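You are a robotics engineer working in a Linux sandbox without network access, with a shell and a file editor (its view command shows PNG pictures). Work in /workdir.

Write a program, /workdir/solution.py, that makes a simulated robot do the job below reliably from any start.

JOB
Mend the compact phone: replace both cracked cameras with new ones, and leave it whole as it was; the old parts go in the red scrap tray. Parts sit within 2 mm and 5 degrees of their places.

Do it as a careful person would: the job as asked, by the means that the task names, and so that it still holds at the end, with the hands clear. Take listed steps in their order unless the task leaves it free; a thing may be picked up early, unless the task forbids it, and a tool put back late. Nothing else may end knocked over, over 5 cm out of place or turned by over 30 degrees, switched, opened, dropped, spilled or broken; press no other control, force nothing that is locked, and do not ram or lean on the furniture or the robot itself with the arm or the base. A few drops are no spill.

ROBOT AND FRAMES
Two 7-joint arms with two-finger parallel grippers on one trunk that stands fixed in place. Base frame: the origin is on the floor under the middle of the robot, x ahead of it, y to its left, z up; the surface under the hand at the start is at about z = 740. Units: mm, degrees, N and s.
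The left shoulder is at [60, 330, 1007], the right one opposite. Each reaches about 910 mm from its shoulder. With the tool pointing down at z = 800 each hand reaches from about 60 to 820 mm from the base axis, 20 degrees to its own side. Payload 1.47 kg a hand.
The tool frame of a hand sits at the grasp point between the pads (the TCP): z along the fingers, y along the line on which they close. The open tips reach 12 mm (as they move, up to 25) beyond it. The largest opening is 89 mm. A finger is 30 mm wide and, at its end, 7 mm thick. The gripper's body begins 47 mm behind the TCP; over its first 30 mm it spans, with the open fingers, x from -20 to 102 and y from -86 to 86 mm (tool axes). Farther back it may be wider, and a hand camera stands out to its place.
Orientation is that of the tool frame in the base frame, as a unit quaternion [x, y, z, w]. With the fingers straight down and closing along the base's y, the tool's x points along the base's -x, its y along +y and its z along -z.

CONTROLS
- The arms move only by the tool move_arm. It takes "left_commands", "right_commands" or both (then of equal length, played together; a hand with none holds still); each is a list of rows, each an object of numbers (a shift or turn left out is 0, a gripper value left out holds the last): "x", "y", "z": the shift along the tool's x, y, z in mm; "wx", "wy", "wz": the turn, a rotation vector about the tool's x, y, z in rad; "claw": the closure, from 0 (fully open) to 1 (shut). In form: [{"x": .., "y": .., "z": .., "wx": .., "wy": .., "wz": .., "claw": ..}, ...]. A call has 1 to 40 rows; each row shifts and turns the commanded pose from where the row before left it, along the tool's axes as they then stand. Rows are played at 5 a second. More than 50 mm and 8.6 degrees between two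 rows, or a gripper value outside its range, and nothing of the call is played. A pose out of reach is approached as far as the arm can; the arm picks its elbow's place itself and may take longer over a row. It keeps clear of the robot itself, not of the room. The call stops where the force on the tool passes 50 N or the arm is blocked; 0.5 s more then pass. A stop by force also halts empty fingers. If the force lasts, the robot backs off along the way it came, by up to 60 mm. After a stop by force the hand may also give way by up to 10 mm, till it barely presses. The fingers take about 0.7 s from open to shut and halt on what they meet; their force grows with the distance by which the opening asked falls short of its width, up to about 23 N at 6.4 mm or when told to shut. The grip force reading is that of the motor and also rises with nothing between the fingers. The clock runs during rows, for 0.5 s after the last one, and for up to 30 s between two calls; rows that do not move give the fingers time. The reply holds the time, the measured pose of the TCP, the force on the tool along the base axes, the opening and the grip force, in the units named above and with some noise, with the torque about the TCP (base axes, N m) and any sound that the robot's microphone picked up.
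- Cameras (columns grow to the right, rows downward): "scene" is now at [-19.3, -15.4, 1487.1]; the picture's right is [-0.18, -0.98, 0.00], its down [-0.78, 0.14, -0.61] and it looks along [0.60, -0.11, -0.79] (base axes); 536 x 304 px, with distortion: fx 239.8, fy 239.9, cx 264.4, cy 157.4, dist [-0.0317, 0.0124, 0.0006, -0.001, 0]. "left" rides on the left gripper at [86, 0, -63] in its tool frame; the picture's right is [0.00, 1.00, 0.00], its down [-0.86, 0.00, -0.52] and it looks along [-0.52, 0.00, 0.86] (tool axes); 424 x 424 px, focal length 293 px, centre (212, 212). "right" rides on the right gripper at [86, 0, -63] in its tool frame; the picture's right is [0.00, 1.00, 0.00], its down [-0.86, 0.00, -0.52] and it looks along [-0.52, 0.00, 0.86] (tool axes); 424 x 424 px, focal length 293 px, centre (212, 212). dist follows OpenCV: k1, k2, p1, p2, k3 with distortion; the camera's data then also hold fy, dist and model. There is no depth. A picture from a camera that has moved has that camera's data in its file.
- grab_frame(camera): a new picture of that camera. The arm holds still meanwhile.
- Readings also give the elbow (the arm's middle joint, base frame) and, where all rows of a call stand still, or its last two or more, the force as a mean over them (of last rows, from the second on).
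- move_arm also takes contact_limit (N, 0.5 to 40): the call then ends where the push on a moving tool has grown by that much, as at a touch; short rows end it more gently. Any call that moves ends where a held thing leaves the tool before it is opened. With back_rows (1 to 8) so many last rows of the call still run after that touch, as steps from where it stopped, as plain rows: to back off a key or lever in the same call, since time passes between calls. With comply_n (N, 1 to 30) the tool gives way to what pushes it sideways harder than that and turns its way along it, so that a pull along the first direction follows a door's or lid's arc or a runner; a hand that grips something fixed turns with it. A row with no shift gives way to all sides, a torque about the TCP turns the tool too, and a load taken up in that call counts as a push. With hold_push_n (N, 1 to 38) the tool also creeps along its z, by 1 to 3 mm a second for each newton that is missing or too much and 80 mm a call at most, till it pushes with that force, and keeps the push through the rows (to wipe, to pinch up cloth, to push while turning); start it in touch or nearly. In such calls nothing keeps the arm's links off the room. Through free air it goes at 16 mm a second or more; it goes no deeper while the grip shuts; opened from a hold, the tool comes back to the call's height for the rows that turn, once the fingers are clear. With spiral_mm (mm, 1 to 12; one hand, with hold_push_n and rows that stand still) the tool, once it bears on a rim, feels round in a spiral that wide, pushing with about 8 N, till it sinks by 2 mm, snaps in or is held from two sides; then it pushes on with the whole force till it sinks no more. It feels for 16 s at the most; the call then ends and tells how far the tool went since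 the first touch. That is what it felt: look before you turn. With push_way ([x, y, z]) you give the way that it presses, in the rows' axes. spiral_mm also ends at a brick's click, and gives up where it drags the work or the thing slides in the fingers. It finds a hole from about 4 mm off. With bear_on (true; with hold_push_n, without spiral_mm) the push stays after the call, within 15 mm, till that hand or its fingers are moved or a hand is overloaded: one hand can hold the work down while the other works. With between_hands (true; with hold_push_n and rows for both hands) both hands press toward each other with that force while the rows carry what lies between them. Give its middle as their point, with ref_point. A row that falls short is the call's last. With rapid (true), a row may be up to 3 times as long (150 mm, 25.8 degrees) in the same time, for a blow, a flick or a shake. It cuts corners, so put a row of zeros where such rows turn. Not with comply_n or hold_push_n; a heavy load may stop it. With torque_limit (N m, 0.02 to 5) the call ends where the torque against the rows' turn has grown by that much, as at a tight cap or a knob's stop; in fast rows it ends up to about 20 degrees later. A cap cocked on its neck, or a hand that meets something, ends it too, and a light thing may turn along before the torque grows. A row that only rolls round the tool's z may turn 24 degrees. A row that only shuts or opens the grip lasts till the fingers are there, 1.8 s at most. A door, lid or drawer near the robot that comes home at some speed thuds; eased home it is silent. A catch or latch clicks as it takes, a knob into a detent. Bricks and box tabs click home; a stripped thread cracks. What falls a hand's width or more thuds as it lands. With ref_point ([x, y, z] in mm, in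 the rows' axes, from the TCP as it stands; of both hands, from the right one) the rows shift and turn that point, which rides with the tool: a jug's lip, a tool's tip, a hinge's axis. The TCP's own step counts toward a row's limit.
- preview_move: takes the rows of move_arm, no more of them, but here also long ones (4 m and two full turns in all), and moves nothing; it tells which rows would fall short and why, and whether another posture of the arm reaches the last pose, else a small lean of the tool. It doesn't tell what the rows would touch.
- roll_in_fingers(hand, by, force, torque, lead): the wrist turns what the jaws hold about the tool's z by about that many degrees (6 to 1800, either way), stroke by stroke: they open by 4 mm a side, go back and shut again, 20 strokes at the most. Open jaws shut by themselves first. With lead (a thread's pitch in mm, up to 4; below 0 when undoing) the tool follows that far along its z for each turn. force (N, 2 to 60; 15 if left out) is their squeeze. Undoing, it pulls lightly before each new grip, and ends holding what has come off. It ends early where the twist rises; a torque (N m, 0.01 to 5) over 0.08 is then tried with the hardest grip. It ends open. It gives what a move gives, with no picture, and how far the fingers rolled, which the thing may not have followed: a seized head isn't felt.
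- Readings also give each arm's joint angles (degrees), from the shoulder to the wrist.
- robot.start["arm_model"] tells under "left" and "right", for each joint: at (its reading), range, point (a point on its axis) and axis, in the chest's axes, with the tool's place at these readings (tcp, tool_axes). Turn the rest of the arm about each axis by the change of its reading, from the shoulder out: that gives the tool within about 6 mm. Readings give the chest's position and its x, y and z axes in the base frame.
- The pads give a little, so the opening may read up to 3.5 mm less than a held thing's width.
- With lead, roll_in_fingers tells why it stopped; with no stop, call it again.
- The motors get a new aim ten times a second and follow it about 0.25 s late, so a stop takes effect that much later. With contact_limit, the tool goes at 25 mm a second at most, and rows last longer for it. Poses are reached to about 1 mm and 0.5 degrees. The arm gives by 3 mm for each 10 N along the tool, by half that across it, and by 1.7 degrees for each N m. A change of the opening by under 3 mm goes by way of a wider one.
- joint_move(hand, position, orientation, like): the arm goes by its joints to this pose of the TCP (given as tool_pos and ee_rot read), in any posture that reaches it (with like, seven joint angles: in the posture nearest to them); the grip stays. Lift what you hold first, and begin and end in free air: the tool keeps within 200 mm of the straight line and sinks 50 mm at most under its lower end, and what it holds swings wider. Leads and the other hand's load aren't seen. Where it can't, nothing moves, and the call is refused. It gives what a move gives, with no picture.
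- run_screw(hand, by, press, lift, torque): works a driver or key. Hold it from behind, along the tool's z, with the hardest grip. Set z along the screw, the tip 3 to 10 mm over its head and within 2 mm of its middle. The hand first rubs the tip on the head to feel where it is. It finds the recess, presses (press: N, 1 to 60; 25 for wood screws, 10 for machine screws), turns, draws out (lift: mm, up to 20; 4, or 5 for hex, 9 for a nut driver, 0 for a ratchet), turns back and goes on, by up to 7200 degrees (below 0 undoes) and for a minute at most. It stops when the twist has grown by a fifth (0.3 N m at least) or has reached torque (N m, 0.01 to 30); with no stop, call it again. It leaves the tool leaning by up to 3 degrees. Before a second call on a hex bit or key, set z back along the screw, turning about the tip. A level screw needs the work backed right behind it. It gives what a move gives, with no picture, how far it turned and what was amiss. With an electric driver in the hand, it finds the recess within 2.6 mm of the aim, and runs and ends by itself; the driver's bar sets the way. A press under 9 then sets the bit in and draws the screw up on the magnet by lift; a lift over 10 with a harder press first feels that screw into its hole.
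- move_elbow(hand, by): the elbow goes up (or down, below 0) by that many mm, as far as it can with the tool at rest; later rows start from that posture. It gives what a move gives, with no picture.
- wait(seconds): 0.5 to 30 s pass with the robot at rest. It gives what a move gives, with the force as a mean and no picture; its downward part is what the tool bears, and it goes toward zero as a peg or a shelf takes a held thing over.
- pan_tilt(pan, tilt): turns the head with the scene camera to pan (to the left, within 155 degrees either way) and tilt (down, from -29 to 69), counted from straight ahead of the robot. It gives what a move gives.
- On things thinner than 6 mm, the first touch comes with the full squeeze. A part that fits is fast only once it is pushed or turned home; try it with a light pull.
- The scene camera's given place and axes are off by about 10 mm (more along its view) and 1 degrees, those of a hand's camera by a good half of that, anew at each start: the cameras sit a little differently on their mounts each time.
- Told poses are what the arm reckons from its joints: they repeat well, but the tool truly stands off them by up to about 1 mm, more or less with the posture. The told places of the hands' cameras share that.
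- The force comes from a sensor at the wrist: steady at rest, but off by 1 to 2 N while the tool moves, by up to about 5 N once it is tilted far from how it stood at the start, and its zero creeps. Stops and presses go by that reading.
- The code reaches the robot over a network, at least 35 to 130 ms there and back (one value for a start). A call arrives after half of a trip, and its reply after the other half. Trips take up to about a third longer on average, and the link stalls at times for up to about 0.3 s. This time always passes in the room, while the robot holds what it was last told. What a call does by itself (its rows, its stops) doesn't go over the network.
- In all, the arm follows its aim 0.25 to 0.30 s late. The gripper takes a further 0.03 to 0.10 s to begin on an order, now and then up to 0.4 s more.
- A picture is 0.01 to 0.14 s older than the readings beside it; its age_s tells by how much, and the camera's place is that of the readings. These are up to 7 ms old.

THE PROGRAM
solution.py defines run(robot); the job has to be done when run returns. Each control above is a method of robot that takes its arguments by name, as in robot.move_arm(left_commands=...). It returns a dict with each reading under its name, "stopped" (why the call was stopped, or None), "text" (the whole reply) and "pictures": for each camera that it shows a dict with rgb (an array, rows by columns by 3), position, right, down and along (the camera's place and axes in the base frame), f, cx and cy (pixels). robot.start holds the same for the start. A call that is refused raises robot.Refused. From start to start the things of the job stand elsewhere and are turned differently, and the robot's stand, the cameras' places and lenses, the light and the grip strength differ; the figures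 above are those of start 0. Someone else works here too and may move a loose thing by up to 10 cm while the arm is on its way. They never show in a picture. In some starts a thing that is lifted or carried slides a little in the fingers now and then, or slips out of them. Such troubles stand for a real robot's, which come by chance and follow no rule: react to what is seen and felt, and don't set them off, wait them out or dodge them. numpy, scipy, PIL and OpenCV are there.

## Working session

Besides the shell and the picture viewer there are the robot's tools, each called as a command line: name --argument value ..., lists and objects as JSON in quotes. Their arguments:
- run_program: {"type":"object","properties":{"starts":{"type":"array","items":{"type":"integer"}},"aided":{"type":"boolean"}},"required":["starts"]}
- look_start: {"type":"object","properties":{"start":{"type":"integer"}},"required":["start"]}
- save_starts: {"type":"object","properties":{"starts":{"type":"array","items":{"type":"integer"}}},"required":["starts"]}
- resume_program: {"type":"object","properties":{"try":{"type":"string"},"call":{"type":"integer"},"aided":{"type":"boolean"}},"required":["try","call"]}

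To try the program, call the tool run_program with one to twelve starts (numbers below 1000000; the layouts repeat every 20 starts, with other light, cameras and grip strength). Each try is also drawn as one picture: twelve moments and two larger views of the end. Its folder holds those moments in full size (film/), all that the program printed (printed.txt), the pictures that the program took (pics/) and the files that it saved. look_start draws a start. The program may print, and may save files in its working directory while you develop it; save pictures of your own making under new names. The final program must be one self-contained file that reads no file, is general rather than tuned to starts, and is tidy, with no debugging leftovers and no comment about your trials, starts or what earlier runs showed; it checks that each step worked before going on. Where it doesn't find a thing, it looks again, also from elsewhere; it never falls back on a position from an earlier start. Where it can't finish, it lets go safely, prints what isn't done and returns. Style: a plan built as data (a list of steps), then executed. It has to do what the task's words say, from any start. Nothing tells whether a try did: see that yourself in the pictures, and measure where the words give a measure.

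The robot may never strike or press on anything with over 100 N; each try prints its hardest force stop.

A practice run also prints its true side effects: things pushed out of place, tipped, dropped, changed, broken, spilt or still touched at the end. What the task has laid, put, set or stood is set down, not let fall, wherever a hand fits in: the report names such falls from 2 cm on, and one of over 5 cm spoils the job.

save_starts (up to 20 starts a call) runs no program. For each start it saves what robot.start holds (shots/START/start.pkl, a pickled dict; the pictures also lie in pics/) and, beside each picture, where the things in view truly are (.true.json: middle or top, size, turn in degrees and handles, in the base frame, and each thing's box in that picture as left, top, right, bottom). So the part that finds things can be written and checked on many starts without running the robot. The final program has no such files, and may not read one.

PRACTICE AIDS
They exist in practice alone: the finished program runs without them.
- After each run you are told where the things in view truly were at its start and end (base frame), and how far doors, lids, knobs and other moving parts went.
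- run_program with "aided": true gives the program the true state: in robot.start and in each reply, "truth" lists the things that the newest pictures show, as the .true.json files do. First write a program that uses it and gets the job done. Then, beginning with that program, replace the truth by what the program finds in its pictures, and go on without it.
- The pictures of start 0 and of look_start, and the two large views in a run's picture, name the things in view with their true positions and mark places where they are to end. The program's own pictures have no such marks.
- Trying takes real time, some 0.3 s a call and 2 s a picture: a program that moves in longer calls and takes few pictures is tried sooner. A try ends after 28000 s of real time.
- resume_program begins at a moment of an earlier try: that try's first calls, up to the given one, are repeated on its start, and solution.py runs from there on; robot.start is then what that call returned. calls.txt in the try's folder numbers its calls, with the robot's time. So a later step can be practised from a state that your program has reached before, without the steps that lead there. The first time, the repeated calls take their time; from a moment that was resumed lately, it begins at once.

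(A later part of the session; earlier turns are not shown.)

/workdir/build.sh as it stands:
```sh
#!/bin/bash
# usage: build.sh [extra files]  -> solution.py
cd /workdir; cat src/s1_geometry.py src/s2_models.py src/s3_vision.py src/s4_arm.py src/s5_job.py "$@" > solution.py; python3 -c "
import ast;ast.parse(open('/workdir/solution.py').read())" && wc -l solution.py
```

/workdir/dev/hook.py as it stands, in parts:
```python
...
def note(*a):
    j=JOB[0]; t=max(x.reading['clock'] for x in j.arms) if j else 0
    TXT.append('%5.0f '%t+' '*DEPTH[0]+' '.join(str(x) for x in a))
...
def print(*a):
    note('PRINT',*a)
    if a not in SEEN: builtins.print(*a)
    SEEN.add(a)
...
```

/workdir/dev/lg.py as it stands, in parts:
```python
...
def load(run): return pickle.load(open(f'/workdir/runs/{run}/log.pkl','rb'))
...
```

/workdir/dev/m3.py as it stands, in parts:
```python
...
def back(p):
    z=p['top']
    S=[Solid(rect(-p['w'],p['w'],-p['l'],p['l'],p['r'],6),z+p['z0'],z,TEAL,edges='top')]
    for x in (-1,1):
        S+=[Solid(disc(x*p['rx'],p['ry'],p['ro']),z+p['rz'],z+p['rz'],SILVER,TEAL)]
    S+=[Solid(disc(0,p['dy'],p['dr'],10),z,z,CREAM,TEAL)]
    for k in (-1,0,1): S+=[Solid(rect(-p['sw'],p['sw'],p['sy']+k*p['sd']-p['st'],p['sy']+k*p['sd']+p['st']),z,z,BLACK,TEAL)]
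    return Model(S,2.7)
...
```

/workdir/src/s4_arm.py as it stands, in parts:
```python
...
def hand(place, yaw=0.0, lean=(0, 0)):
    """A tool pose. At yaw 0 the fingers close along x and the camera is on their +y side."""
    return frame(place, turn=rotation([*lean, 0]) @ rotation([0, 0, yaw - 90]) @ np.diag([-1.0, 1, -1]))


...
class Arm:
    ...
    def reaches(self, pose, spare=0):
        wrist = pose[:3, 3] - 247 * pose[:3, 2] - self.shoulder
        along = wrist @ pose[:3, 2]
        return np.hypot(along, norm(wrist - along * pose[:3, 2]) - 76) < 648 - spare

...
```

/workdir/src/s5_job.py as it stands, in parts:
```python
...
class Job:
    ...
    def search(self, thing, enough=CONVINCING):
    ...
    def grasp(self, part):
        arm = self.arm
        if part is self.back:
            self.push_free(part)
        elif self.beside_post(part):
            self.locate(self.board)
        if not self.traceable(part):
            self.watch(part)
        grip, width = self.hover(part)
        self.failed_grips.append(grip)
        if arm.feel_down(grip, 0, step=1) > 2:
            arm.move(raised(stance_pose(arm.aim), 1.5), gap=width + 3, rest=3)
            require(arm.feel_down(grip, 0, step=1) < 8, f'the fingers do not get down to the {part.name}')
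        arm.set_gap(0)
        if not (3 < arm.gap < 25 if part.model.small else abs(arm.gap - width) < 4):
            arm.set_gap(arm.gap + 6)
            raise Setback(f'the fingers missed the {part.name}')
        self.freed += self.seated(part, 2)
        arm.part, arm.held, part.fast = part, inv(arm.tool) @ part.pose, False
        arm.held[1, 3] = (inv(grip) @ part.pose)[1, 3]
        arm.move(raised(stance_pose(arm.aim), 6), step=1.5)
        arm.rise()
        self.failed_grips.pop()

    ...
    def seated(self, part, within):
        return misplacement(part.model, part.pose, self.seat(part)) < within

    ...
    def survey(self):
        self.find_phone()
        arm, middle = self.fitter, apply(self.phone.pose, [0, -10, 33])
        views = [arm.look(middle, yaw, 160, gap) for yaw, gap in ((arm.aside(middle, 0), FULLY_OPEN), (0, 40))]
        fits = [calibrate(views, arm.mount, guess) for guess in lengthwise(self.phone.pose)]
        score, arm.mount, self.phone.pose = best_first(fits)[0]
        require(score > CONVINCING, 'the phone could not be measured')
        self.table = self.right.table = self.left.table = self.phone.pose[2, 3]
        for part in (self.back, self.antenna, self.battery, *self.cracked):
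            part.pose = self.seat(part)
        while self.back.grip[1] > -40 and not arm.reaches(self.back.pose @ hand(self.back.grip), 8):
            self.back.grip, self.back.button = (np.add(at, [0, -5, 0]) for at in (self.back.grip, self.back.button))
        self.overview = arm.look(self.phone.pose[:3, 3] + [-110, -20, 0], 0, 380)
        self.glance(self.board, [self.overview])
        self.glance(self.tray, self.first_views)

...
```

```bash
cd /workdir && cut -c1-190 runs/049_start223/trace.txt | sed -n 60,260p
```

```text
  101    confirm -> antenna cover True -1.00 T(680.0 9.2 767.6 y-0.1 t0.3) seat [-0.3  0.7  0.8] y-0.1 mis 0.86
  103   set_gap -> 54.0 F [0.1, 0.1, 0.4]
  108   feel_down -> -0.07 xy [ 0.1 -0. ] F [0.5, 0.3, 0.5] gap 54.0
  110   set_gap -> 46.0 F [-1.1, -1.2, 0.7]
  112   ~ heard: pop F [0.1, 0.2, 0.4] z 797.6
  112  lay_down [right]
  120   feel_down -> 0.70 xy [0.2 0.3] F [0.1, 0.9, 0.7] gap 46.0
  121   set_gap -> 57.5 F [0.2, 0.6, 0.4]
  124     * antenna cover (552.0, 157.0, 742.0) -90.0 0
  124  recheck -> antenna cover v25 True 0.85 T(552.5 157.9 740.0 y0.2 t0.0)
  124 scrap cracked camera
  128  sightings -> scrap tray v26 [[0.80 T(732.1 284.7 738.8 y-180.0 t0.1)] [0.80 T(732.1 284.7 738.8 y0.0 t0.1)]]
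  128  inspect -> scrap tray at [740.2 287.9 739.8]: [0.83 T(730.6 284.7 739.1 y-180.0 t0.1)]
  128  confirm -> scrap tray True -1.00 T(730.6 284.7 739.1 y-180.0 t0.1)
  132  recheck -> cracked camera v28 True 0.71 T(667.1 -3.3 765.4 y-0.3 t0.1) seat [-0.2 -0.  -0. ] y-0.3 mis 0.24
  142  unfold -> [2.6, -2.2, 1.0, 117.4, 0.1, 64.6, 93.7]
  142  grasp cracked camera
  147   forced False
  147   search cracked camera
  148    sightings -> cracked camera v31 [[0.76 T(666.6 -1.9 765.0 y-0.1 t0.0)] [0.73 T(695.6 -11.2 748.4 y0.4 t0.0)]]
  154    sightings -> cracked camera v32 [[0.81 T(666.6 -1.8 764.7 y-0.2 t0.0)] [0.81 T(666.6 -1.7 764.8 y-0.0 t0.0)]]
  154    inspect -> cracked camera at [666.6  -1.9 765. ]: [0.79 T(666.6 -1.5 765.3 y-0.0 t0.0)]
  154    confirm -> cracked camera True -1.00 T(666.6 -1.5 765.3 y-0.0 t0.0) seat [-0.7  1.7 -0.1] y-0.0 mis 1.86
  157   set_gap -> 14.7 F [0.0, -0.3, -0.7]
  161   feel_down -> 0.07 xy [ 0.2 -0.1] F [0.0, -0.2, -0.5] gap 14.7
  163   set_gap -> 8.8 F [-0.7, 0.2, -0.6]
  164   ~ heard: pop F [0.0, 0.0, -0.9] z 800.7
  169     * cracked camera (701.0, 314.0, 783.0) -90.0 0
  169  recheck -> scrap tray v34 True 0.81 T(728.6 282.7 738.2 y179.6 t0.1)
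  174  feel_down -> -0.26 xy [-0.2  0.4] F [-0.1, -0.1, -0.4] gap 8.8
  176  set_gap -> 21.6 F [0.1, -0.2, -0.9]
  178     * cracked camera (701.0, 313.0, 748.0) -90.0 0
  178  recheck -> cracked camera v35 True 0.76 T(700.2 308.7 743.5 y-0.2 t0.0)
  178 scrap cracked camera
  180  recheck -> scrap tray v36 True 0.84 T(729.1 284.9 738.1 y179.7 t0.1)
  182  recheck -> cracked camera v37 True 0.78 T(692.6 -1.2 765.3 y0.3 t0.1) seat [-0.8  2.  -0. ] y0.3 mis 2.22
  182  grasp cracked camera
  188   forced False
  188   search cracked camera
  190    sightings -> cracked camera v40 [[0.74 T(692.7 -3.3 762.5 y1.1 t0.0)] [0.74 T(692.7 -3.3 762.5 y1.5 t0.0)]]
  196    sightings -> cracked camera v41 [[0.79 T(692.7 -2.0 764.5 y-0.4 t0.0)] [0.79 T(692.7 -1.8 764.7 y0.3 t0.0)]]
  196    inspect -> cracked camera at [692.7  -3.3 762.5]: [0.81 T(692.7 -1.2 765.8 y-0.2 t0.0)]
  196    confirm -> cracked camera True -1.00 T(692.7 -1.2 765.8 y-0.2 t0.0) seat [-0.6  2.   0.4] y-0.2 mis 2.16
  198   set_gap -> 14.7 F [0.0, -0.5, -0.8]
  203   feel_down -> -0.26 xy [-0.   0.4] F [-0.3, -0.4, -0.8] gap 14.7
  204   set_gap -> 8.8 F [-0.2, -0.5, -0.5]
  206   ~ heard: pop F [0.0, -0.3, -0.9] z 800.9
  210     * cracked camera (700.0, 276.0, 783.0) -90.0 0
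  210  recheck -> scrap tray v43 True 0.82 T(729.3 283.6 737.9 y179.6 t0.1)
  214  feel_down -> 1.09 xy [ 0.8 -0.2] F [-0.1, -0.3, -0.5] gap 8.8
  216  set_gap -> 21.6 F [0.0, -0.5, -0.7]
  219     * cracked camera (701.0, 276.0, 748.0) -90.0 0
  219  recheck -> cracked camera v44 True 0.76 T(699.8 271.7 743.5 y0.6 t0.0)
  219 PRINT scrap the second cracked camera: other parts were heard to come loose
  219 take_off back cover
  229  unfold -> [3.0, -2.3, 0.8, 117.4, -0.1, 64.8, -86.1]
  232  recheck -> back cover v45 True 0.96 T(575.9 49.9 739.5 y-0.0 t0.0)
  232 take_off antenna cover
  235  recheck -> antenna cover v46 True 0.82 T(551.9 157.6 740.2 y0.2 t0.0)
  235 scrap cracked camera
  237  recheck -> scrap tray v47 True 0.84 T(730.9 284.8 738.7 y180.0 t0.1)
  238  recheck -> cracked camera v48 True 0.80 T(701.7 308.5 743.4 y0.3 t0.0)
  238 scrap cracked camera
  240  recheck -> scrap tray v49 True 0.85 T(730.7 284.6 739.0 y-180.0 t0.1)
  241  recheck -> cracked camera v50 True 0.77 T(701.3 271.4 743.4 y1.3 t0.0)
  241 fit_in battery
  244  recheck -> battery v51 True 0.87 T(680.3 63.1 766.5 y0.0 t0.1) seat [-0.   0.1  0.2] y0.0 mis 0.11
  244  press battery
  245   ~ right hand out of reach,  row 2 (row 2: the arm is stretched; short by 10.0 mm and 1.0 deg F [-0.4, 0.3, 0.2] z 814.7
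  246   ~ right hand out of reach,  row 3 (row 3: the arm is stretched; short by 4.0 mm and 0.0 degr F [0.2, 0.4, -0.3] z 808.6
  264  grasp battery
  269   forced False
  269   search battery
  271    sightings -> battery v54 [[0.09 T(863.6 -231.1 744.1 y-145.2 t0.0)] [0.09 T(864.4 -233.0 743.9 y-142.8 t0.0)]]
  276    sightings -> battery v55 [[0.35 T(688.8 60.2 760.1 y0.0 t0.0)] [0.27 T(1023.7 -160.8 744.3 y12.7 t0.0)]]
  281    sightings -> battery v56 [[0.75 T(680.1 63.8 766.8 y-0.1 t0.0)] [0.37 T(695.1 52.5 743.6 y-0.3 t0.0)]]
  289    sightings -> battery v57 [[0.71 T(680.2 63.6 767.0 y0.1 t0.0)] [0.71 T(680.2 63.6 767.0 y0.1 t0.0)]]
  289    inspect -> battery at [680.1  63.8 766.8]: [0.71 T(680.3 63.4 766.8 y0.1 t0.0)]
  289    confirm -> battery True -1.00 T(680.3 63.4 766.8 y0.1 t0.0) seat [-0.1  0.3  0.5] y0.1 mis 0.41
  291   set_gap -> 52.7 F [0.2, 0.1, 0.3]
  295   feel_down -> -1.79 xy [-1.1 -1.3] F [-0.1, 0.0, 1.0] gap 52.7
  297   set_gap -> 46.0 F [-0.6, -0.2, 3.0]
  298   ~ heard: pop F [0.1, 0.3, -0.4] z 795.2
  299  lay_down [right right]
  299 PRINT see that the battery is fast: there is no room to lay the battery down
  299 lay_down [right]
  301 feel_down -> 29.56 xy [-0.9 19. ] F [0.0, 0.2, 0.7] gap 46.0
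  302 set_gap -> 52.1 F [0.4, 0.0, 0.3]
  303 fit_in battery
  305     * grey battery (679.0, 48.0, 771.0) -91.0 3
  308  sightings -> battery v59 [[0.26 T(686.9 47.6 742.9 y179.5 t0.0)] [0.26 T(686.9 54.0 770.5 y-0.8 t0.0)]]
  308  inspect -> battery at [679.4  52.7 769.4]: [0.40 T(679.9 58.9 767.8 y179.3 t2.9)]
  308  confirm -> battery False -1.00 T(679.4 52.7 769.4 y0.1 t0.1)
  312  recheck -> battery v61 False 0.52 T(679.4 52.7 769.4 y0.1 t0.1)
  312  search battery
  314   sightings -> battery v62 [[0.07 T(862.1 -236.6 743.9 y172.0 t0.0)] [0.03 T(901.3 -49.4 744.0 y8.8 t0.0)]]
  318   sightings -> battery v63 [[0.25 T(1023.0 -159.6 745.1 y51.8 t0.0)] [0.22 T(1018.6 -160.3 743.6 y12.4 t0.0)]]
  323   sightings -> battery v64 [[0.63 T(678.5 54.3 770.8 y0.5 t0.0)] [0.54 T(678.6 54.3 770.5 y-179.4 t0.0)]]
  330   sightings -> battery v65 [[0.57 T(679.2 53.3 769.5 y0.4 t0.0)] [0.56 T(679.2 53.3 769.5 y0.4 t0.0)]]
  330   inspect -> battery at [678.5  54.3 770.8]: [0.76 T(679.7 53.0 768.4 y-0.6 t2.5)]
  330   confirm -> battery True -1.00 T(679.7 53.0 768.4 y-0.6 t2.5)
  330  grasp battery
  338   forced False
  338   search battery
  340    sightings -> battery v69 [[0.12 T(866.2 -235.3 744.2 y-142.0 t0.0)] [0.09 T(863.3 -235.3 743.3 y172.5 t0.0)]]
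  345    sightings -> battery v70 [[0.28 T(1024.0 -159.9 745.3 y52.7 t0.0)] [0.28 T(1019.1 -162.7 743.6 y32.1 t0.0)]]
  351    sightings -> battery v71 [[0.63 T(678.4 54.0 770.9 y0.6 t0.0)] [0.53 T(678.3 54.2 771.0 y-179.6 t0.0)]]
  358    sightings -> battery v72 [[0.57 T(679.2 53.2 769.3 y0.6 t0.0)] [0.57 T(679.2 53.2 769.3 y0.6 t0.0)]]
  358    inspect -> battery at [678.4  54.  770.9]: [0.76 T(679.5 53.0 768.5 y-0.6 t2.7)]
  358    confirm -> battery True -1.00 T(679.5 53.0 768.5 y-0.6 t2.7)
  362   set_gap -> 52.7 F [0.0, 0.4, 0.3]
  366   feel_down -> 0.08 xy [-0.1  0. ] F [0.2, 0.3, 0.3] gap 52.7
  368   set_gap -> 46.0 F [0.0, 0.0, 2.1]
  369   ~ STOP stopped in row 4 (right hand): the held thing left the tool; the commanded pose is now the measured one
  369   ~ gap 46.0 -> 0.0 at [680.6  36.  799.6]
  369 PRINT see that the battery is fast: the battery slipped out of the fingers
  370 fit_in battery
  370  search battery
  372      * grey battery (670.0, 48.0, 771.0) -90.0 1
  377   sightings -> battery v75 [[0.74 T(670.1 53.7 769.0 y0.6 t0.1)] [0.74 T(670.1 53.7 769.1 y0.6 t0.1)]]
  377   sightings -> battery v76 [[0.78 T(669.9 53.7 769.4 y0.9 t0.0)] [0.78 T(669.9 53.7 769.4 y0.8 t0.0)]]
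  377   inspect -> battery at [674.3  49.7 771.8]: [0.75 T(670.0 53.7 769.2 y0.8 t0.1)]
  377   confirm -> battery True -1.00 T(670.0 53.7 769.2 y0.8 t0.1)
  377  grasp battery
  382   forced False
  382   search battery
  389    sightings -> battery v79 [[0.75 T(669.8 53.5 769.0 y0.6 t0.1)] [0.75 T(669.8 53.5 769.0 y0.6 t0.1)]]
  389    sightings -> battery v80 [[0.78 T(669.8 53.6 769.3 y0.9 t0.0)] [0.78 T(669.8 53.6 769.3 y0.9 t0.0)]]
  389    inspect -> battery at [674.6  49.5 771.8]: [0.75 T(669.8 53.6 769.4 y0.8 t0.1)]
  389    confirm -> battery True -1.00 T(669.8 53.6 769.4 y0.8 t0.1)
  392   set_gap -> 52.7 F [0.3, 0.3, -0.1]
  397   feel_down -> 0.20 xy [-0.1 -0.4] F [0.3, 0.1, -0.1] gap 52.7
  399   set_gap -> 46.0 F [0.2, 0.0, 0.1]
  401  lay_down [right right]
  401 PRINT see that the battery is fast: there is no room to lay the battery down
  401 lay_down [right]
  403 feel_down -> 29.71 xy [ 0.6 11.4] F [0.1, -0.1, 0.2] gap 46.0
  404 set_gap -> 52.1 F [0.0, 0.2, 0.2]
  405 fit_in battery
  407     * grey battery (670.0, 43.0, 771.0) -90.0 1
  409  sightings -> battery v81 [[0.66 T(670.4 48.6 769.2 y0.1 t0.1)] [0.66 T(670.4 48.6 769.2 y0.1 t0.1)]]
  409  inspect -> battery at [670.6  48.  769.5]: [0.75 T(670.5 48.4 769.0 y0.0 t0.9)]
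  409  confirm -> battery True -1.00 T(670.5 48.4 769.0 y0.0 t0.9)
  409  grasp battery
  416   forced False
  416   search battery
  418    sightings -> battery v85 [[0.74 T(670.3 48.9 770.0 y0.1 t0.0)] [0.65 T(670.3 49.0 769.9 y-180.0 t0.0)]]
  425    sightings -> battery v86 [[0.68 T(670.4 48.4 769.5 y0.1 t0.1)] [0.68 T(670.4 48.4 769.5 y0.1 t0.1)]]
  425    inspect -> battery at [670.3  48.9 770. ]: [0.69 T(670.3 48.5 769.2 y0.3 t0.1)]
  425    confirm -> battery True -1.00 T(670.3 48.5 769.2 y0.3 t0.1)
  427   set_gap -> 52.7 F [0.0, 0.0, -0.2]
  432   feel_down -> 0.68 xy [-0.4  0.1] F [0.2, 0.1, 0.2] gap 52.7
  434   ~ STOP stopped in row 2 (right hand): the held thing left the tool; the commanded pose is now the measured one
  434   set_gap -> 0.0 F [0.2, -0.3, 0.3]
  435   set_gap -> 6.1 F [0.1, 0.1, 1.1]
  435 PRINT see that the battery is fast: the fingers missed the battery
  436 fit_in battery
  437     * grey battery (677.0, 44.0, 771.0) -95.0 3
  440  sightings -> battery v88 [[0.49 T(678.1 50.5 770.8 y-5.2 t0.1)] [0.33 T(678.0 48.2 769.3 y-5.6 t12.0)]]
  440  inspect -> battery at [670.3  48.5 769.2]: [0.75 T(678.2 49.4 768.4 y-4.9 t2.7)]
  440  confirm -> battery True -1.00 T(678.2 49.4 768.4 y-4.9 t2.7)
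  440  grasp battery
  451   forced False
  451   search battery
  457    sightings -> battery v92 [[0.06 T(862.1 -237.9 744.0 y173.7 t0.0)] [0.03 T(900.9 -52.7 744.0 y10.0 t0.0)]]
  462    sightings -> battery v93 [[0.21 T(1018.7 -161.2 744.1 y37.3 t0.0)] [0.20 T(1018.2 -161.3 744.2 y34.9 t0.0)]]
  468    sightings -> battery v94 [[0.75 T(677.0 50.6 770.4 y-3.9 t0.0)] [0.33 T(683.7 50.0 770.4 y-4.9 t0.0)]]
  476    sightings -> battery v95 [[0.67 T(677.9 49.3 769.1 y-3.9 t0.0)] [0.67 T(677.9 49.3 769.1 y-3.8 t0.0)]]
  476    inspect -> battery at [677.   50.6 770.4]: [0.73 T(678.6 49.1 768.0 y-4.9 t3.1)]
  476    confirm -> battery True -1.00 T(678.6 49.1 768.0 y-4.9 t3.1)
  479   set_gap -> 52.7 F [-0.1, 0.2, 0.1]
  488   feel_down -> 0.25 xy [ 0.3 -0.3] F [0.2, 0.0, -0.1] gap 52.7
  489   set_gap -> 46.0 F [0.1, -0.5, 0.4]
  491  lay_down [right right]
  491 PRINT see that the battery is fast: there is no room to lay the battery down
  491 lay_down [right]
  493 feel_down -> 29.27 xy [0.3 7. ] F [-0.1, -0.1, 0.3] gap 46.0
  495 set_gap -> 51.7 F [-0.1, 0.4, -0.1]
  496 fit_in battery
  502     * grey battery (678.0, 41.0, 771.0) -93.0 3
  504  sightings -> battery v97 [[0.55 T(678.7 47.7 770.9 y-3.3 t0.0)] [0.29 T(679.5 46.2 766.0 y-5.8 t12.0)]]
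  504  inspect -> battery at [678.6  46.4 768.7]: [0.68 T(678.8 46.6 768.5 y-3.2 t3.3)]
  504  confirm -> battery True -1.00 T(678.8 46.6 768.5 y-3.2 t3.3)
  504  grasp battery
  516   forced False
  516   search battery
  522    sightings -> battery v101 [[0.03 T(900.5 -56.4 743.7 y10.0 t0.0)] [0.03 T(903.1 -59.3 744.4 y-134.0 t0.0)]]
  527    sightings -> battery v102 [[0.15 T(1018.0 -161.9 743.5 y39.0 t0.0)] [0.13 T(1018.9 -158.9 743.9 y12.2 t0.0)]]
  532    sightings -> battery v103 [[0.69 T(677.2 48.0 771.1 y-2.4 t0.0)] [0.12 T(942.6 147.2 744.5 y-98.9 t0.0)]]
  538    sightings -> battery v104 [[0.59 T(678.5 47.0 769.3 y-2.0 t0.0)] [0.59 T(678.5 47.0 769.3 y-2.0 t0.0)]]
  538    inspect -> battery at [677.2  48.  771.1]: [0.73 T(679.0 46.8 768.5 y-3.0 t2.7)]
  538    confirm -> battery True -1.00 T(679.0 46.8 768.5 y-3.0 t2.7)
  542   set_gap -> 53.5 F [0.2, 0.2, 0.2]
  552   feel_down -> -1.66 xy [ 0.4 -0.1] F [0.1, -0.1, -0.2] gap 53.5
  553   set_gap -> 46.0 F [0.2, -0.2, -0.3]
  556  lay_down [right right]
  556 PRINT see that the battery is fast: there is no room to lay the battery down
  556 lay_down [right]
  557 feel_down -> 29.20 xy [0.7 7.8] F [0.6, 0.0, 0.1] gap 46.0
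  558 set_gap -> 52.1 F [0.3, 0.0, 0.1]
  560 fit_in battery
```

```bash
cd /workdir && grep -n -B22 -A6 "fingers missed" runs/049_start264/trace.txt | cut -c1-190
```

```text
147-  285   measure_held -> [0.82, 0.65, 0.64, 0.65, 0.39, 0.61] 0.82 held [0.02, -0.74, 0.21] rot [-0.   0.   0.6] phone T(630.2 -50.3 740.3 y-0.1 t0.1)
148-  288   feel_down -> 1.74 xy [-0.1  0.2] F [-0.2, 0.3, -0.1] gap 13.2
149-  289   set_gap -> 19.2 F [-0.5, 0.3, -0.1]
150-  292     * fresh camera (617.0, -97.0, 772.0) -91.0 0
151-  292  recheck -> new camera v60 True 0.76 T(617.0 -102.9 766.6 y-0.9 t0.0) seat [-0.2  0.1  0.5] y-0.8 mis 0.31
152-  292  press new camera
153-  298   ~ heard: snap F [-0.5, 0.5, 0.2] z 799.5
154-  301     * fresh camera (617.0, -97.0, 771.0) -91.0 0
155-  301  recheck -> new camera v61 True 0.78 T(617.1 -102.2 766.5 y-0.5 t0.0) seat [-0.1  0.8  0.5] y-0.4 mis 0.83
156-  301 fit_in antenna cover
157-  303  recheck -> antenna cover v62 True 0.94 T(534.2 -156.3 739.9 y0.1 t0.0)
158-  303  grasp antenna cover
159-  308   forced False
160-  308   search antenna cover
161-  310    sightings -> antenna cover v65 [[0.97 T(533.7 -156.0 740.1 y0.5 t0.0)] [0.97 T(533.7 -156.0 740.1 y0.5 t0.0)]]
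162-  318    sightings -> antenna cover v66 [[0.94 T(533.8 -156.3 740.2 y0.1 t0.0)] [0.94 T(533.8 -156.3 740.2 y0.1 t0.0)]]
163-  318    inspect -> antenna cover at [ 533.7 -156.   740.1]: [0.88 T(533.9 -155.9 740.6 y0.2 t0.0)]
164-  318    confirm -> antenna cover True -1.00 T(533.9 -155.9 740.6 y0.2 t0.0)
165-  320   set_gap -> 60.8 F [-0.3, 0.2, -0.2]
166-  327   feel_down -> 0.59 xy [ 0.3 -0.4] F [-0.3, 0.5, 0.3] gap 60.8
167-  328   set_gap -> 0.0 F [-0.6, 0.1, 0.2]
168-  330   set_gap -> 5.9 F [-0.5, 0.4, 0.3]
169:  330 PRINT fit the antenna cover: the fingers missed the antenna cover
170-  331 fit_in antenna cover
171-  332     * antenna cover (449.0, -182.0, 742.0) -78.0 0
172-  335  sightings -> antenna cover v68 [[0.02 T(518.1 -152.2 744.1 y7.7 t0.0)] [0.01 T(518.0 -137.1 754.8 y12.0 t36.0)]]
173-  335  inspect -> antenna cover at [ 533.9 -155.9  740.6]: [0.02 T(520.7 -130.5 768.8 y4.7 t24.0)]
174-  335  confirm -> antenna cover False -1.00 T(533.9 -155.9 740.6 y0.2 t0.0)
175-  338  recheck -> antenna cover v70 False 0.01 T(533.9 -155.9 740.6 y0.2 t0.0)
```

```bash
cd /workdir && cat > /tmp/st.py <<'E'
import glob,re,pickle,numpy as np
rows=[]
for d in sorted(glob.glob('/workdir/runs/0[34]*_*/trace.txt')):
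    T=open(d).read().split('\n')
    try: L=pickle.load(open(d[:-9]+'log.pkl','rb'))
    except Exception: continue
    last=None
    for l in T:
        m=re.search(r'recheck -> (.*) v(\d+) True .* mis ([\d.]+)',l)
        if m: last=(m[1],L[int(m[2])]['cam'],float(m[3]))
        if 'heard: pop' in l and last: rows.append((d.split('/')[-2],*last)); last=None
for name in ('back cover','antenna cover','cracked camera'):
    for cam in ('right','left'):
        v=np.array([r[3] for r in rows if r[1]==name and r[2]==cam])
        if len(v): print(name,cam,len(v),'median %.2f'%np.median(v),'top',np.sort(v)[-8:])
print([r for r in rows if r[3]>1.6])
E
python3 /tmp/st.py; grep -l "come loose" runs/*/printed.txt | tail -20; grep -n "back cover" runs/049_start223/trace.txt | head -12 | cut -c1-170
```

```text
back cover right 103 median 0.24 top [0.44 0.46 0.48 0.48 0.5  0.53 0.56 0.67]
back cover left 5 median 0.16 top [0.13 0.14 0.16 0.31 0.38]
antenna cover right 97 median 0.32 top [0.65 0.66 0.73 0.75 0.79 0.82 0.84 1.7 ]
antenna cover left 5 median 0.21 top [0.19 0.19 0.21 0.39 0.53]
cracked camera right 170 median 0.33 top [0.78 0.79 0.82 0.84 0.85 0.91 0.93 1.2 ]
cracked camera left 11 median 0.88 top [0.33 0.45 0.88 0.93 0.96 1.64 1.72 2.22]
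[('041_start219', 'antenna cover', 'right', 1.7), ('041_start223', 'cracked camera', 'left', 1.64), ('041_start223', 'cracked camera', 'left', 1.72), ('049_start223', 'cracked camera', 'left', 2.22)]
runs/028_start17/printed.txt
runs/029_start2/printed.txt
runs/033_start11/printed.txt
runs/035_start1/printed.txt
runs/036_start1/printed.txt
runs/036_start12/printed.txt
runs/036_start13/printed.txt
runs/037_start12/printed.txt
runs/038_start32/printed.txt
runs/039_start41/printed.txt
runs/049_start223/printed.txt
8:   10      * back cover (680.0, 50.0, 771.0) -90.0 0
31:   42 take_off back cover
32:   45  recheck -> back cover v12 True 0.93 T(680.5 49.4 765.8 y0.0 t0.1) seat [ 0.1 -0.  -0. ] y0.0 mis 0.16
33:   45  grasp back cover
36:   50   search back cover
37:   52    sightings -> back cover v15 [[0.69 T(680.4 50.1 766.4 y0.1 t0.0)] [0.69 T(680.4 50.0 766.4 y0.1 t0.0)]]
38:   58    sightings -> back cover v16 [[0.91 T(680.4 49.5 765.7 y-0.0 t0.0)] [0.91 T(680.4 49.5 765.7 y-0.0 t0.0)]]
39:   58    inspect -> back cover at [680.4  50.1 766.4]: [0.86 T(680.4 49.6 765.8 y-0.0 t0.0)]
40:   58    confirm -> back cover True -1.00 T(680.4 49.6 765.8 y-0.0 t0.0) seat [0.1 0.1 0. ] y-0.0 mis 0.14
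50:   81     * back cover (576.0, 50.0, 745.0) -90.0 0
51:   81  recheck -> back cover v18 True 0.96 T(575.7 50.1 739.4 y-0.0 t0.0)
114:  219 take_off back cover
```

```bash
cd /workdir && for r in 028_start17 029_start2 033_start11 035_start1 036_start1 036_start12 036_start13 037_start12 038_start32 039_start41; do echo "== $r"; cat runs/$r/printed.txt | cut -c1-150 | head -8; grep -n -E "fit_in battery|press battery|grasp battery|insert battery|heard.*(pop, |, pop|snap, )|recheck -> battery" runs/$r/trace.txt | cut -c1-150 | head -8; grep -A3 "press battery" runs/$r/trace.txt | cut -c1-120 | head -5; done
```

```text
== 028_start17
take off the antenna cover: other parts were heard to come loose
scrap the second cracked camera: the fingers missed the cracked camera
The phone is mended.
cpu 29 clock   400  pics 72
48:   82   ~ heard: pop, pop F [-0.4, 0.7, 0.1] z 792.4
108:  180 fit_in battery
111:  185  press battery
112:  202  grasp battery
113:  205   recheck -> battery v40 True 0.81 T(680.0 -36.4 767.2 y-0.0 t0.0) seat [-0.3 -0.   0.3] y0.1 mis 0.34
117:  213  insert battery
123:  224  recheck -> battery v42 True 0.86 T(680.5 -36.4 767.8 y-0.0 t0.0) seat [ 0.2 -0.   0.9] y0.0 mis 0.21
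124:  224  press battery
  185  press battery
  202  grasp battery
  205   recheck -> battery v40 True 0.81 T(680.0 -36.4 767.2 y-0.0 t0.0) seat [-0.3 -0.   0.3] y0.1 mis 0.34
  209   feel_down -> -0.26 xy [-0.2  0.1] F [-0.1, -0.1, 0.0] gap 53.2
--
== 029_start2
DROP new camera 0.9
fit the second new camera: the new camera slipped out of the fingers
DROP new camera 0.15
fit the second new camera: other parts were heard to come loose
fit the first new camera: the fingers do not get down to the new camera
fit the first new camera: the new camera does not stay in one place
Not done: fit the first new camera; fit the second new camera; fit the antenna cover; fit the back cover; see that the first cracked camera is in the 
cpu 401 clock  1084  pics 165
85:  156 fit_in battery
158:  315 fit_in battery
161:  322  press battery
162:  340  grasp battery
163:  343   recheck -> battery v56 True 0.82 T(679.8 -36.9 766.7 y-0.1 t0.0) seat [ 0.2 -0.1  0.5] y0.0 mis 0.27
167:  352  insert battery
173:  363  recheck -> battery v58 True 0.86 T(679.8 -36.8 767.2 y-0.1 t0.0) seat [0.2 0.  0.9] y0.0 mis 0.26
174:  363  press battery
  322  press battery
  340  grasp battery
  343   recheck -> battery v56 True 0.82 T(679.8 -36.9 766.7 y-0.1 t0.0) seat [ 0.2 -0.1  0.5] y0.0 mis 0.27
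  348   feel_down -> 0.21 xy [ 0.2 -0.2] F [-0.5, -0.1, 0.5] gap 53.1
--
== 033_start11
DROP back cover (-40, 10, 42)
take off the back cover: the back cover slipped out of the fingers
DROP antenna cover (-31, -30, 40)
take off the antenna cover: the antenna cover slipped out of the fingers
take off the antenna cover: the fingers missed the antenna cover
take off the antenna cover: other parts were heard to come loose
^^^^^^^^^^^^^^^
RuntimeError: dev limit
== 035_start1
DROP back cover (-52, -30, 42)
take off the back cover: the back cover slipped out of the fingers
take off the back cover: the back cover was not found
take off the back cover: other parts were heard to come loose
Not done: take off the back cover; take off the antenna cover; scrap the first cracked camera; scrap the second cracked camera; see that the battery i
cpu 206 clock   481  pics 74
118:  464   ~ heard: pop, pop F [-1.4, -0.2, 1.1] z 778.1
== 036_start1
DROP back cover (-52, -30, 42)
take off the back cover: the back cover slipped out of the fingers
take off the back cover: the fingers do not get down to the back cover
take off the back cover: other parts were heard to come loose
take off the back cover: the back cover does not stay in one place
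Not done: take off the back cover; take off the antenna cover; scrap the first cracked camera; scrap the second cracked camera; see that the battery i
cpu 77 clock   491  pics 71
110:  238 ~ heard: pop, pop F [0.0, 0.0, 0.0] z 805.0
== 036_start12
DROP antenna cover (-36, -50, 40)
take off the antenna cover: the antenna cover slipped out of the fingers
take off the antenna cover: the fingers do not get down to the antenna cover
take off the antenna cover: other parts were heard to come loose
Not done: take off the antenna cover; scrap the first cracked camera; scrap the second cracked camera; see that the battery is fast; fit the first new
cpu 34 clock   315  pics 58
== 036_start13
DROP back cover (-25, -60, 42)
take off the back cover: the back cover slipped out of the fingers
take off the back cover: other parts were heard to come loose
DROP antenna cover (-44, -20, 40)
take off the antenna cover: the antenna cover slipped out of the fingers
The phone is mended.
cpu 32 clock   447  pics 85
140:  229 fit_in battery
144:  234  press battery
145:  248  grasp battery
146:  254   recheck -> battery v50 True 0.82 T(579.6 -36.3 766.5 y0.1 t0.0) seat [ 0.1 -0.   0.2] y0.0 mis 0.18
150:  261  insert battery
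156:  271  recheck -> battery v52 True 0.88 T(579.7 -36.2 767.2 y0.1 t0.0) seat [0.3 0.1 0.9] y0.0 mis 0.28
157:  271  press battery
159:  280  recheck -> battery v53 True 0.87 T(579.5 -36.0 766.5 y0.1 t0.0) seat [0.  0.2 0.3] y0.0 mis 0.25
  234  press battery
  248  grasp battery
  254   recheck -> battery v50 True 0.82 T(579.6 -36.3 766.5 y0.1 t0.0) seat [ 0.1 -0.   0.2] y0.0 mis 0.18
  257   feel_down -> -0.76 xy [-0.2 -0. ] F [-0.3, -0.1, -0.1] gap 52.7
--
== 037_start12
DROP antenna cover (-36, -50, 40)
take off the antenna cover: the antenna cover slipped out of the fingers
take off the antenna cover: other parts were heard to come loose
The phone is mended.
cpu 72 clock   526  pics 98
151:  319 fit_in battery
155:  323  press battery
156:  340  grasp battery
158:  346   recheck -> battery v66 True 0.83 T(580.0 -86.4 766.5 y0.0 t0.0) seat [-0.2 -0.2  0.2] y0.0 mis 0.32
162:  354  insert battery
168:  364  recheck -> battery v68 True 0.86 T(580.2 -86.1 766.4 y0.1 t0.0) seat [0.  0.1 0.1] y0.0 mis 0.16
  323  press battery
  340  grasp battery
  340   hemmed_in -> None
  346   recheck -> battery v66 True 0.83 T(580.0 -86.4 766.5 y0.0 t0.0) seat [-0.2 -0.2  0.2] y0.0 mis 0.32
== 038_start32
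DROP antenna cover (-36, -50, 40)
take off the antenna cover: the antenna cover slipped out of the fingers
take off the antenna cover: the fingers do not get down to the antenna cover
take off the antenna cover: the antenna cover does not stay in one place
take off the antenna cover: the fingers missed the antenna cover
take off the antenna cover: the arm was stopped on its way
take off the antenna cover: other parts were heard to come loose
^^^^^^^^^^^^^^^
== 039_start41
DROP back cover (-52, -30, 42)
take off the back cover: the back cover slipped out of the fingers
take off the back cover: the fingers missed the back cover
take off the back cover: the fingers do not get down to the back cover
DROP antenna cover (-10, -75, 40)
take off the antenna cover: the antenna cover slipped out of the fingers
take off the antenna cover: the fingers do not get down to the antenna cover
take off the antenna cover: other parts were heard to come loose
292:  694 fit_in battery
296:  699  press battery
297:  716  grasp battery
299:  721   recheck -> battery v109 True 0.80 T(630.0 -87.4 766.8 y-0.1 t0.0) seat [-0.  -0.4  0.4] y0.0 mis 0.39
303:  728  insert battery
309:  739  recheck -> battery v111 True 0.84 T(629.9 -87.2 766.4 y-0.0 t0.0) seat [-0.1 -0.2 -0. ] y0.1 mis 0.26
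  699  press battery
  716  grasp battery
  716   hemmed_in -> None
  721   recheck -> battery v109 True 0.80 T(630.0 -87.4 766.8 y-0.1 t0.0) seat [-0.  -0.4  0.4] y0.0 mis 0.39
```

```bash
cd /workdir && for f in dev/x[1-6].py; do echo "#### $f"; cat $f | cut -c1-170; done | head -150
```

```text
#### dev/x1.py

def _run(robot):
    job=Job(robot); job.survey(); job.locate(job.back); job.grasp(job.back); arm=job.arm; part=job.back
    arm.travel(job.seat(part)@inv(arm.held)); arm.settle()
    arm.move(raised(job.seat(part) @ inv(arm.held), 7), step=4, rest=2); job.measure_held(part)
    offs=[(x,0,0) for x in (0,-.3,.3,-.6,.6,-1,1,1.5)]+[(0,y,0) for y in (-.3,.3,-.6,.6,-1,1,1.5)]+[(0,0,a) for a in (-.2,.2,-.4,.4,-.7,.7,1.2)]
    for dx,dy,a in offs:
        goal=job.seat(part)@frame([dx,dy,0],a)@inv(arm.held)
        arm.move(raised(goal,5),step=2); arm.settle(); job.sounds.clear()
        r=robot.wait(seconds=0.5); arm.reading.update(r); off=inv(job.seat(part))@arm.tool@arm.held
        h=arm.feel_down(goal,1.5); s=list(job.sounds); off2=inv(job.seat(part))@arm.tool@arm.held
        note('RESULT',(dx,dy,a),'h %.2f'%h,s,'before',off[:2,3].round(2).tolist(),'%.2f'%heading(off[:3,0]),'after',off2[:2,3].round(2).tolist(),'%.2f'%heading(off2[:3,0]
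        arm.move(raised(stance_pose(arm.aim),5),step=1.5)
    arm.move(raised(job.seat(part) @ inv(arm.held), 7), step=4, rest=2); job.measure_held(part)
#### dev/x2.py

def creep(job,arm,way,limit):
    n=len(job.sounds)
    for i in range(16):
        arm.move(frame(np.array(way)*0.6)@stance_pose(arm.aim))
        F=arm.reading['right_wrist_force']
        if len(job.sounds)>n or F[2]>limit: break
    return 'F %s i %d'%(F,i)
def _run(robot):
    job=Job(robot); job.survey(); job.locate(job.back); arm=job.arm; part=job.back
    for k in range(12):
        S=k%4
        job.grasp(part); arm.move(raised(job.seat(part) @ inv(arm.held), 7), step=4, rest=2); arm.settle()
        job.measure_held(part); goal=job.seat(part)@inv(arm.held); arm.move(raised(goal,7)); job.sounds.clear()
        if S==0:
            arm.move(raised(goal,2.5),step=2); info=creep(job,arm,[0,0,-1],8); h=arm.tool[2,3]-goal[2,3]
        else: h=arm.feel_down(goal,1.5)
        s1=list(job.sounds); arm.release(72)
        g = job.seat(part) @ hand(np.add(part.button, [0, 0, finger_reach(0)]))
        arm.travel(g, gap=0, rest=2)
        if S and not s1:
            b=np.radians(arm.bearing(g[:3,3]))
            arm.move(raised(g,4),step=3)
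            if S==1: arm.move(raised(g,2.5)); info=creep(job,arm,[0,0,-1],8)
            if S==2: arm.move(raised(g,2.5)); arm.play([{}]*10,hold_push_n=5,comply_n=1); info='F %s'%arm.reading['right_wrist_force']; arm.aim[2]=arm.tool[2,3]
            if S==3: arm.move(raised(g,-6),step=.7,touch=4); info='F %s'%arm.reading['right_wrist_force']
            info+=' xy %s z %.1f'%((arm.tool-g)[:2,3],(arm.tool-g)[2,3])
            arm.move(raised(g,5),step=2,rest=2)
        elif S: info='early'
        s2=list(job.sounds)
        h2=arm.feel_down(g,2); arm.rise(); job.locate(part)
        note('RESULT S%d'%S,'h %.2f'%h,s1,s2,job.sounds,'h2 %.2f'%h2,info,rel(job,part)[-36:])
#### dev/x3.py

def _run(robot):
    builtins.print(robot.start['text'][-300:])
    r=robot.move_arm(right_commands=[{'z':-30,'claw':0}]*3)
    a=robot.grab_frame(camera='left'); b=robot.grab_frame(camera='right')
    b['pictures']['left']=a['pictures']['left']; robot.start={**r,'pictures':b['pictures']}
    job=Job(robot); job.survey(); arm=job.arm
    job.take_off(job.back)
    bat=Part('battery',OPEN_PHONE,None,(0,13,30.6),button=(0,0,0))
    for p in (bat,job.antenna):
        job.sounds.clear(); job.press(p); note('PRINT pressed',p.name,job.sounds)
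    job.take_off(job.antenna)
    for p in job.cracked:
        job.locate(p); job.sounds.clear(); job.press(p); note('PRINT pressed',p.name,job.sounds)
#### dev/x4.py

# injected drops
import random
DROPS=[]; RNG=[None]; MAX_DROPS=3
_travel=Arm.travel
def travel(self,goal,gap=None,rest=0):
    if RNG[0] is None: RNG[0]=random.Random(int(self.first_view.rgb.sum())+SALT)
    R=RNG[0]
    if self.part and len(DROPS)<MAX_DROPS and R.random()<WEIGHT.get(self.part.name,0) and norm((goal-self.tool)[:2,3])>30:
        f=R.choice([0.02,0.15,0.3,0.45,0.6,0.75,0.9,1.0] if self.part.model.small else [0.02,0.1,0.2,0.3,0.45,0.6,0.75,0.9]); DROPS.append(f)
        self.rise()
        end=self.stance(raised(goal,max(self.lift_needed(goal),0)))
        mid=self.aim+(end-self.aim)*f; way=(end-self.aim)/norm((end-self.aim)[:3])*(f<1)
        if R.random()<P_LEAN:
            a=R.uniform(0,6.28); m=R.uniform(10,30 if self.part.model.small else 12); mid[3:5]+=m*np.cos(a),m*np.sin(a); mid[2]+=4; mid[5]+=R.uniform(-15,15)
        self.move(stance_pose(mid-way*12),25,rest=2*(f==1))
        part=self.part; self.part=None
        self.move(stance_pose(mid+way*8),7,gap=min(self.gap+8,89),rest=2*(f==1)); self.set_gap(0); self.part=part
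        builtins.print('DROP',part.name,f); note('PRINT DROP',part.name,f,show(self.tool))
        self.check_load()
    return _travel(self,goal,gap,rest)
Arm.travel=travel
SALT=2; P_LEAN=0.6
WEIGHT={'back cover':.5,'antenna cover':.3,'cracked camera':.25,'new camera':.55,'battery':.3}
#### dev/x5.py

# staged drops: the first carry of a named part ends with a drop at a given place in the phone's frame
PLAN=None; DONE=[]
CASES={(680,-50):[('back cover',(-70.5,-10,14),0)],
       (580,-100):[('antenna cover',(-36,-50,40),0)],
       (630,-50):[('antenna cover',(-31,-30,40),0)],
       (630,-100):[('antenna cover',(-10,-75,40),0),('back cover',(-52,-30,42),0)],
       (580,-50):[('back cover',(-25,-60,42),0),('antenna cover',(-44,-20,40),0)]}
_travel=Arm.travel
def travel(self,goal,gap=None,rest=0):
    j=JOB[0]
    if self.part:
        key=tuple(int(round(v/50)*50+(30 if i==0 else 0)) for i,v in enumerate(j.phone.pose[:2,3]-[30,0]))
        for name,at,lean in CASES.get(key,[]):
            if name==self.part.name and name not in DONE:
                DONE.append(name); part=self.part
                pose=frame(apply(j.phone.pose,at),turn=rotation([0,lean,0]))@inv(self.held)
                if not self.reaches(pose,5): pose=self.leaning(pose[:3,3]+[0,0,4],self.bearing(pose[:3,3])-90,25)
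                self.head_for(pose); self.move(pose,10,rest=1)
                self.part=None; self.set_gap(self.gap+8); self.move(raised(stance_pose(self.aim),25)); self.set_gap(0); self.part=part
                builtins.print('DROP',name,at); note('PRINT DROP',name,at,show(self.tool))
                self.check_load()
    return _travel(self,goal,gap,rest)
Arm.travel=travel
#### dev/x6.py

# force the left arm to be the fitter
_serves=Job.serves
Job.serves=lambda self,arm: arm is self.left and _serves(self,arm)
```

```bash
cd /workdir && python3 - <<'E'
p='src/s5_job.py'; s=open(p).read()
def sub(old,new):
    global s
    assert s.count(old)==1,old
    s=s.replace(old,new)
sub("""        self.freed += self.seated(part, 2)
""","""        self.freed += self.seated(part, 5)  # generous, as the two arms measure a little differently
""")
sub("""        while self.back.grip[1] > -40 and not arm.reaches(self.back.pose @ hand(self.back.grip), 8):
            self.back.grip, self.back.button = (np.add(at, [0, -5, 0]) for at in (self.back.grip, self.back.button))
""","""        for part, farthest in ((self.back, -40), (self.battery, -21)):
            while part.grip[1] > farthest and not arm.reaches(part.pose @ hand(part.grip), 8):
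                part.grip, part.button = (np.add(at, [0, -5, 0]) for at in (part.grip, part.button))
""")
open(p,'w').write(s)
E
cat > dev/jolt.py <<'E'


# a false extra pop while the first cracked camera is pulled
_grasp3=Job.grasp; FAKED=[]
def grasp3(self,part):
    _grasp3(self,part)
    if part is self.cracked[0] and not FAKED:
        FAKED.append(1); self.sounds.append('pop'); note('PRINT faked pop; battery grip',self.battery.grip,'back',self.back.grip)
Job.grasp=grasp3
E
./build.sh dev/hook.py dev/jolt.py; python3 - <<'E'
import json,glob
for s in range(20):
    f=glob.glob('/workdir/shots/%d/pics/*scene*.true.json'%s)
    if f:
        T=json.load(open(f[0])); T=T if isinstance(T,list) else T.get('things',T)
        print(s,[o['centre'] for o in T if o['name'] in('back cover','spares board')])
E
```

```text
1455 solution.py
0 [[580.0, -50.0, 771.0], [552.0, -303.0, 745.0]]
1 [[630.0, -100.0, 771.0], [641.0, -350.0, 745.0]]
2 [[680.0, -50.0, 771.0], [548.0, -247.0, 745.0]]
3 [[680.0, 50.0, 771.0], [553.0, -87.0, 745.0]]
4 [[630.0, -50.0, 771.0], [617.0, -295.0, 745.0]]
5 [[680.0, -50.0, 771.0], [552.0, -233.0, 745.0]]
6 [[680.0, -50.0, 771.0], [544.0, -144.0, 745.0]]
7 [[680.0, -150.0, 771.0], [654.0, -338.0, 745.0]]
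8 [[680.0, -50.0, 771.0], [675.0, -243.0, 745.0]]
9 [[680.0, -50.0, 771.0], [541.0, -265.0, 745.0]]
10 [[680.0, 0.0, 771.0], [599.0, -148.0, 745.0]]
11 [[630.0, -50.0, 771.0], [570.0, -302.0, 745.0]]
12 [[580.0, -100.0, 771.0], [512.0, -323.0, 745.0]]
13 [[580.0, -50.0, 771.0], [485.0, -161.0, 745.0]]
14 [[580.0, -150.0, 771.0], [636.0, -340.0, 745.0]]
15 [[630.0, -150.0, 771.0], [646.0, -383.0, 745.0]]
16 [[680.0, -50.0, 771.0], [630.0, -231.0, 745.0]]
17 [[680.0, -50.0, 771.0], [593.0, -179.0, 745.0]]
18 [[580.0, -50.0, 771.0], [625.0, -209.0, 745.0]]
19 [[630.0, -100.0, 771.0], [617.0, -272.0, 745.0]]
```

run_program --starts '[223,323,330,322]' --aided true

```text
start 223: the program ran to its end; ended at 1103 s after 685 calls; force stops 0; side effects: none; picture: runs/050_start223/film.png
truly, at the start (base frame, mm): fresh camera middle [527.0, -85.0, 755.0], turned -84.0 degrees; fresh camera middle [577.0, -80.0, 755.0], turned -84.0 degrees; back cover middle [680.0, 50.0, 771.0], turned -90.0 degrees; mend scrap top [730.0, 285.0, 744.0], turned -90.0 degrees; spares board middle [553.0, -87.0, 745.0], turned -84.0 degrees; red scrap tray middle [730.0, 285.0, 750.0], turned -90.0 degrees
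truly, at the end (base frame, mm): grey battery middle [680.0, 58.0, 769.0], turned -90.0 degrees; antenna cover middle [680.0, 9.0, 770.0], turned -90.0 degrees; back cover middle [680.0, 50.0, 771.0], turned -90.0 degrees; mend scrap top [730.0, 285.0, 744.0], turned -90.0 degrees; front cover middle [588.0, 560.0, 749.0], turned -90.0 degrees
scrap the first cracked camera: other parts were heard to come loose
see that the battery is fast: there is no room to lay the battery down
see that the battery is fast: the fingers missed the battery
fit the antenna cover: the fingers missed the antenna cover
fit the antenna cover: the antenna cover cannot be gripped as it has to be
fit the antenna cover: the antenna cover lies out of reach
The phone is mended.
cpu 71 clock  1103  pics 157

start 323: the program ran to its end; ended at 509 s after 363 calls; force stops 0; side effects: none; picture: runs/050_start323/film.png
truly, at the start (base frame, mm): fresh camera middle [527.0, -85.0, 755.0], turned -84.0 degrees; fresh camera middle [577.0, -80.0, 755.0], turned -84.0 degrees; back cover middle [680.0, 50.0, 771.0], turned -90.0 degrees; mend scrap top [730.0, 285.0, 744.0], turned -90.0 degrees; spares board middle [553.0, -87.0, 745.0], turned -84.0 degrees; red scrap tray middle [730.0, 285.0, 750.0], turned -90.0 degrees
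truly, at the end (base frame, mm): antenna cover middle [680.0, 9.0, 770.0], turned -90.0 degrees; back cover middle [680.0, 50.0, 771.0], turned -90.0 degrees; cracked camera middle [702.0, 317.0, 748.0], turned -90.0 degrees; cracked camera middle [701.0, 280.0, 748.0], turned -91.0 degrees; mend scrap top [730.0, 285.0, 744.0], turned -90.0 degrees; front cover middle [588.0, 560.0, 749.0], turned -90.0 degrees
scrap the first cracked camera: other parts were heard to come loose
see that the battery is fast: there is no room to lay the battery down
The phone is mended.
cpu 35 clock   509  pics 86

start 330: the program ran to its end; ended at 425 s after 332 calls; force stops 0; side effects: none; picture: runs/050_start330/film.png
truly, at the start (base frame, mm): fresh camera middle [574.0, -154.0, 755.0], turned -67.0 degrees; fresh camera middle [620.0, -134.0, 755.0], turned -67.0 degrees; back cover middle [680.0, 0.0, 771.0], turned -90.0 degrees; mend scrap top [730.0, 235.0, 744.0], turned -90.0 degrees; spares board middle [599.0, -148.0, 745.0], turned -67.0 degrees
truly, at the end (base frame, mm): antenna cover middle [680.0, -41.0, 770.0], turned -90.0 degrees; back cover middle [680.0, 0.0, 771.0], turned -90.0 degrees; cracked camera middle [703.0, 213.0, 748.0], turned -140.0 degrees; cracked camera middle [700.0, 264.0, 748.0], turned -90.0 degrees; mend scrap top [730.0, 235.0, 744.0], turned -90.0 degrees; front cover middle [588.0, 510.0, 749.0], turned -90.0 degrees
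scrap the first cracked camera: other parts were heard to come loose
The phone is mended.
cpu 19 clock   425  pics 73

start 322: the program ran to its end; ended at 402 s after 322 calls; force stops 0; side effects: none; picture: runs/050_start322/film.png
truly, at the start (base frame, mm): fresh camera middle [522.0, -247.0, 755.0], turned -80.0 degrees; fresh camera middle [572.0, -238.0, 755.0], turned -80.0 degrees; back cover middle [680.0, -50.0, 771.0], turned -90.0 degrees; cracked camera middle [667.0, -97.0, 771.0], turned -90.0 degrees; mend scrap top [730.0, 185.0, 744.0], turned -90.0 degrees; spares board middle [548.0, -247.0, 745.0], turned -80.0 degrees; red scrap tray middle [730.0, 185.0, 750.0], turned -90.0 degrees
truly, at the end (base frame, mm): back cover middle [680.0, -50.0, 771.0], turned -90.0 degrees; mend scrap top [730.0, 185.0, 744.0], turned -90.0 degrees; front cover middle [588.0, 460.0, 749.0], turned -90.0 degrees; spares board middle [548.0, -247.0, 745.0], turned -80.0 degrees
scrap the first cracked camera: other parts were heard to come loose
The phone is mended.
cpu 19 clock   402  pics 76
```

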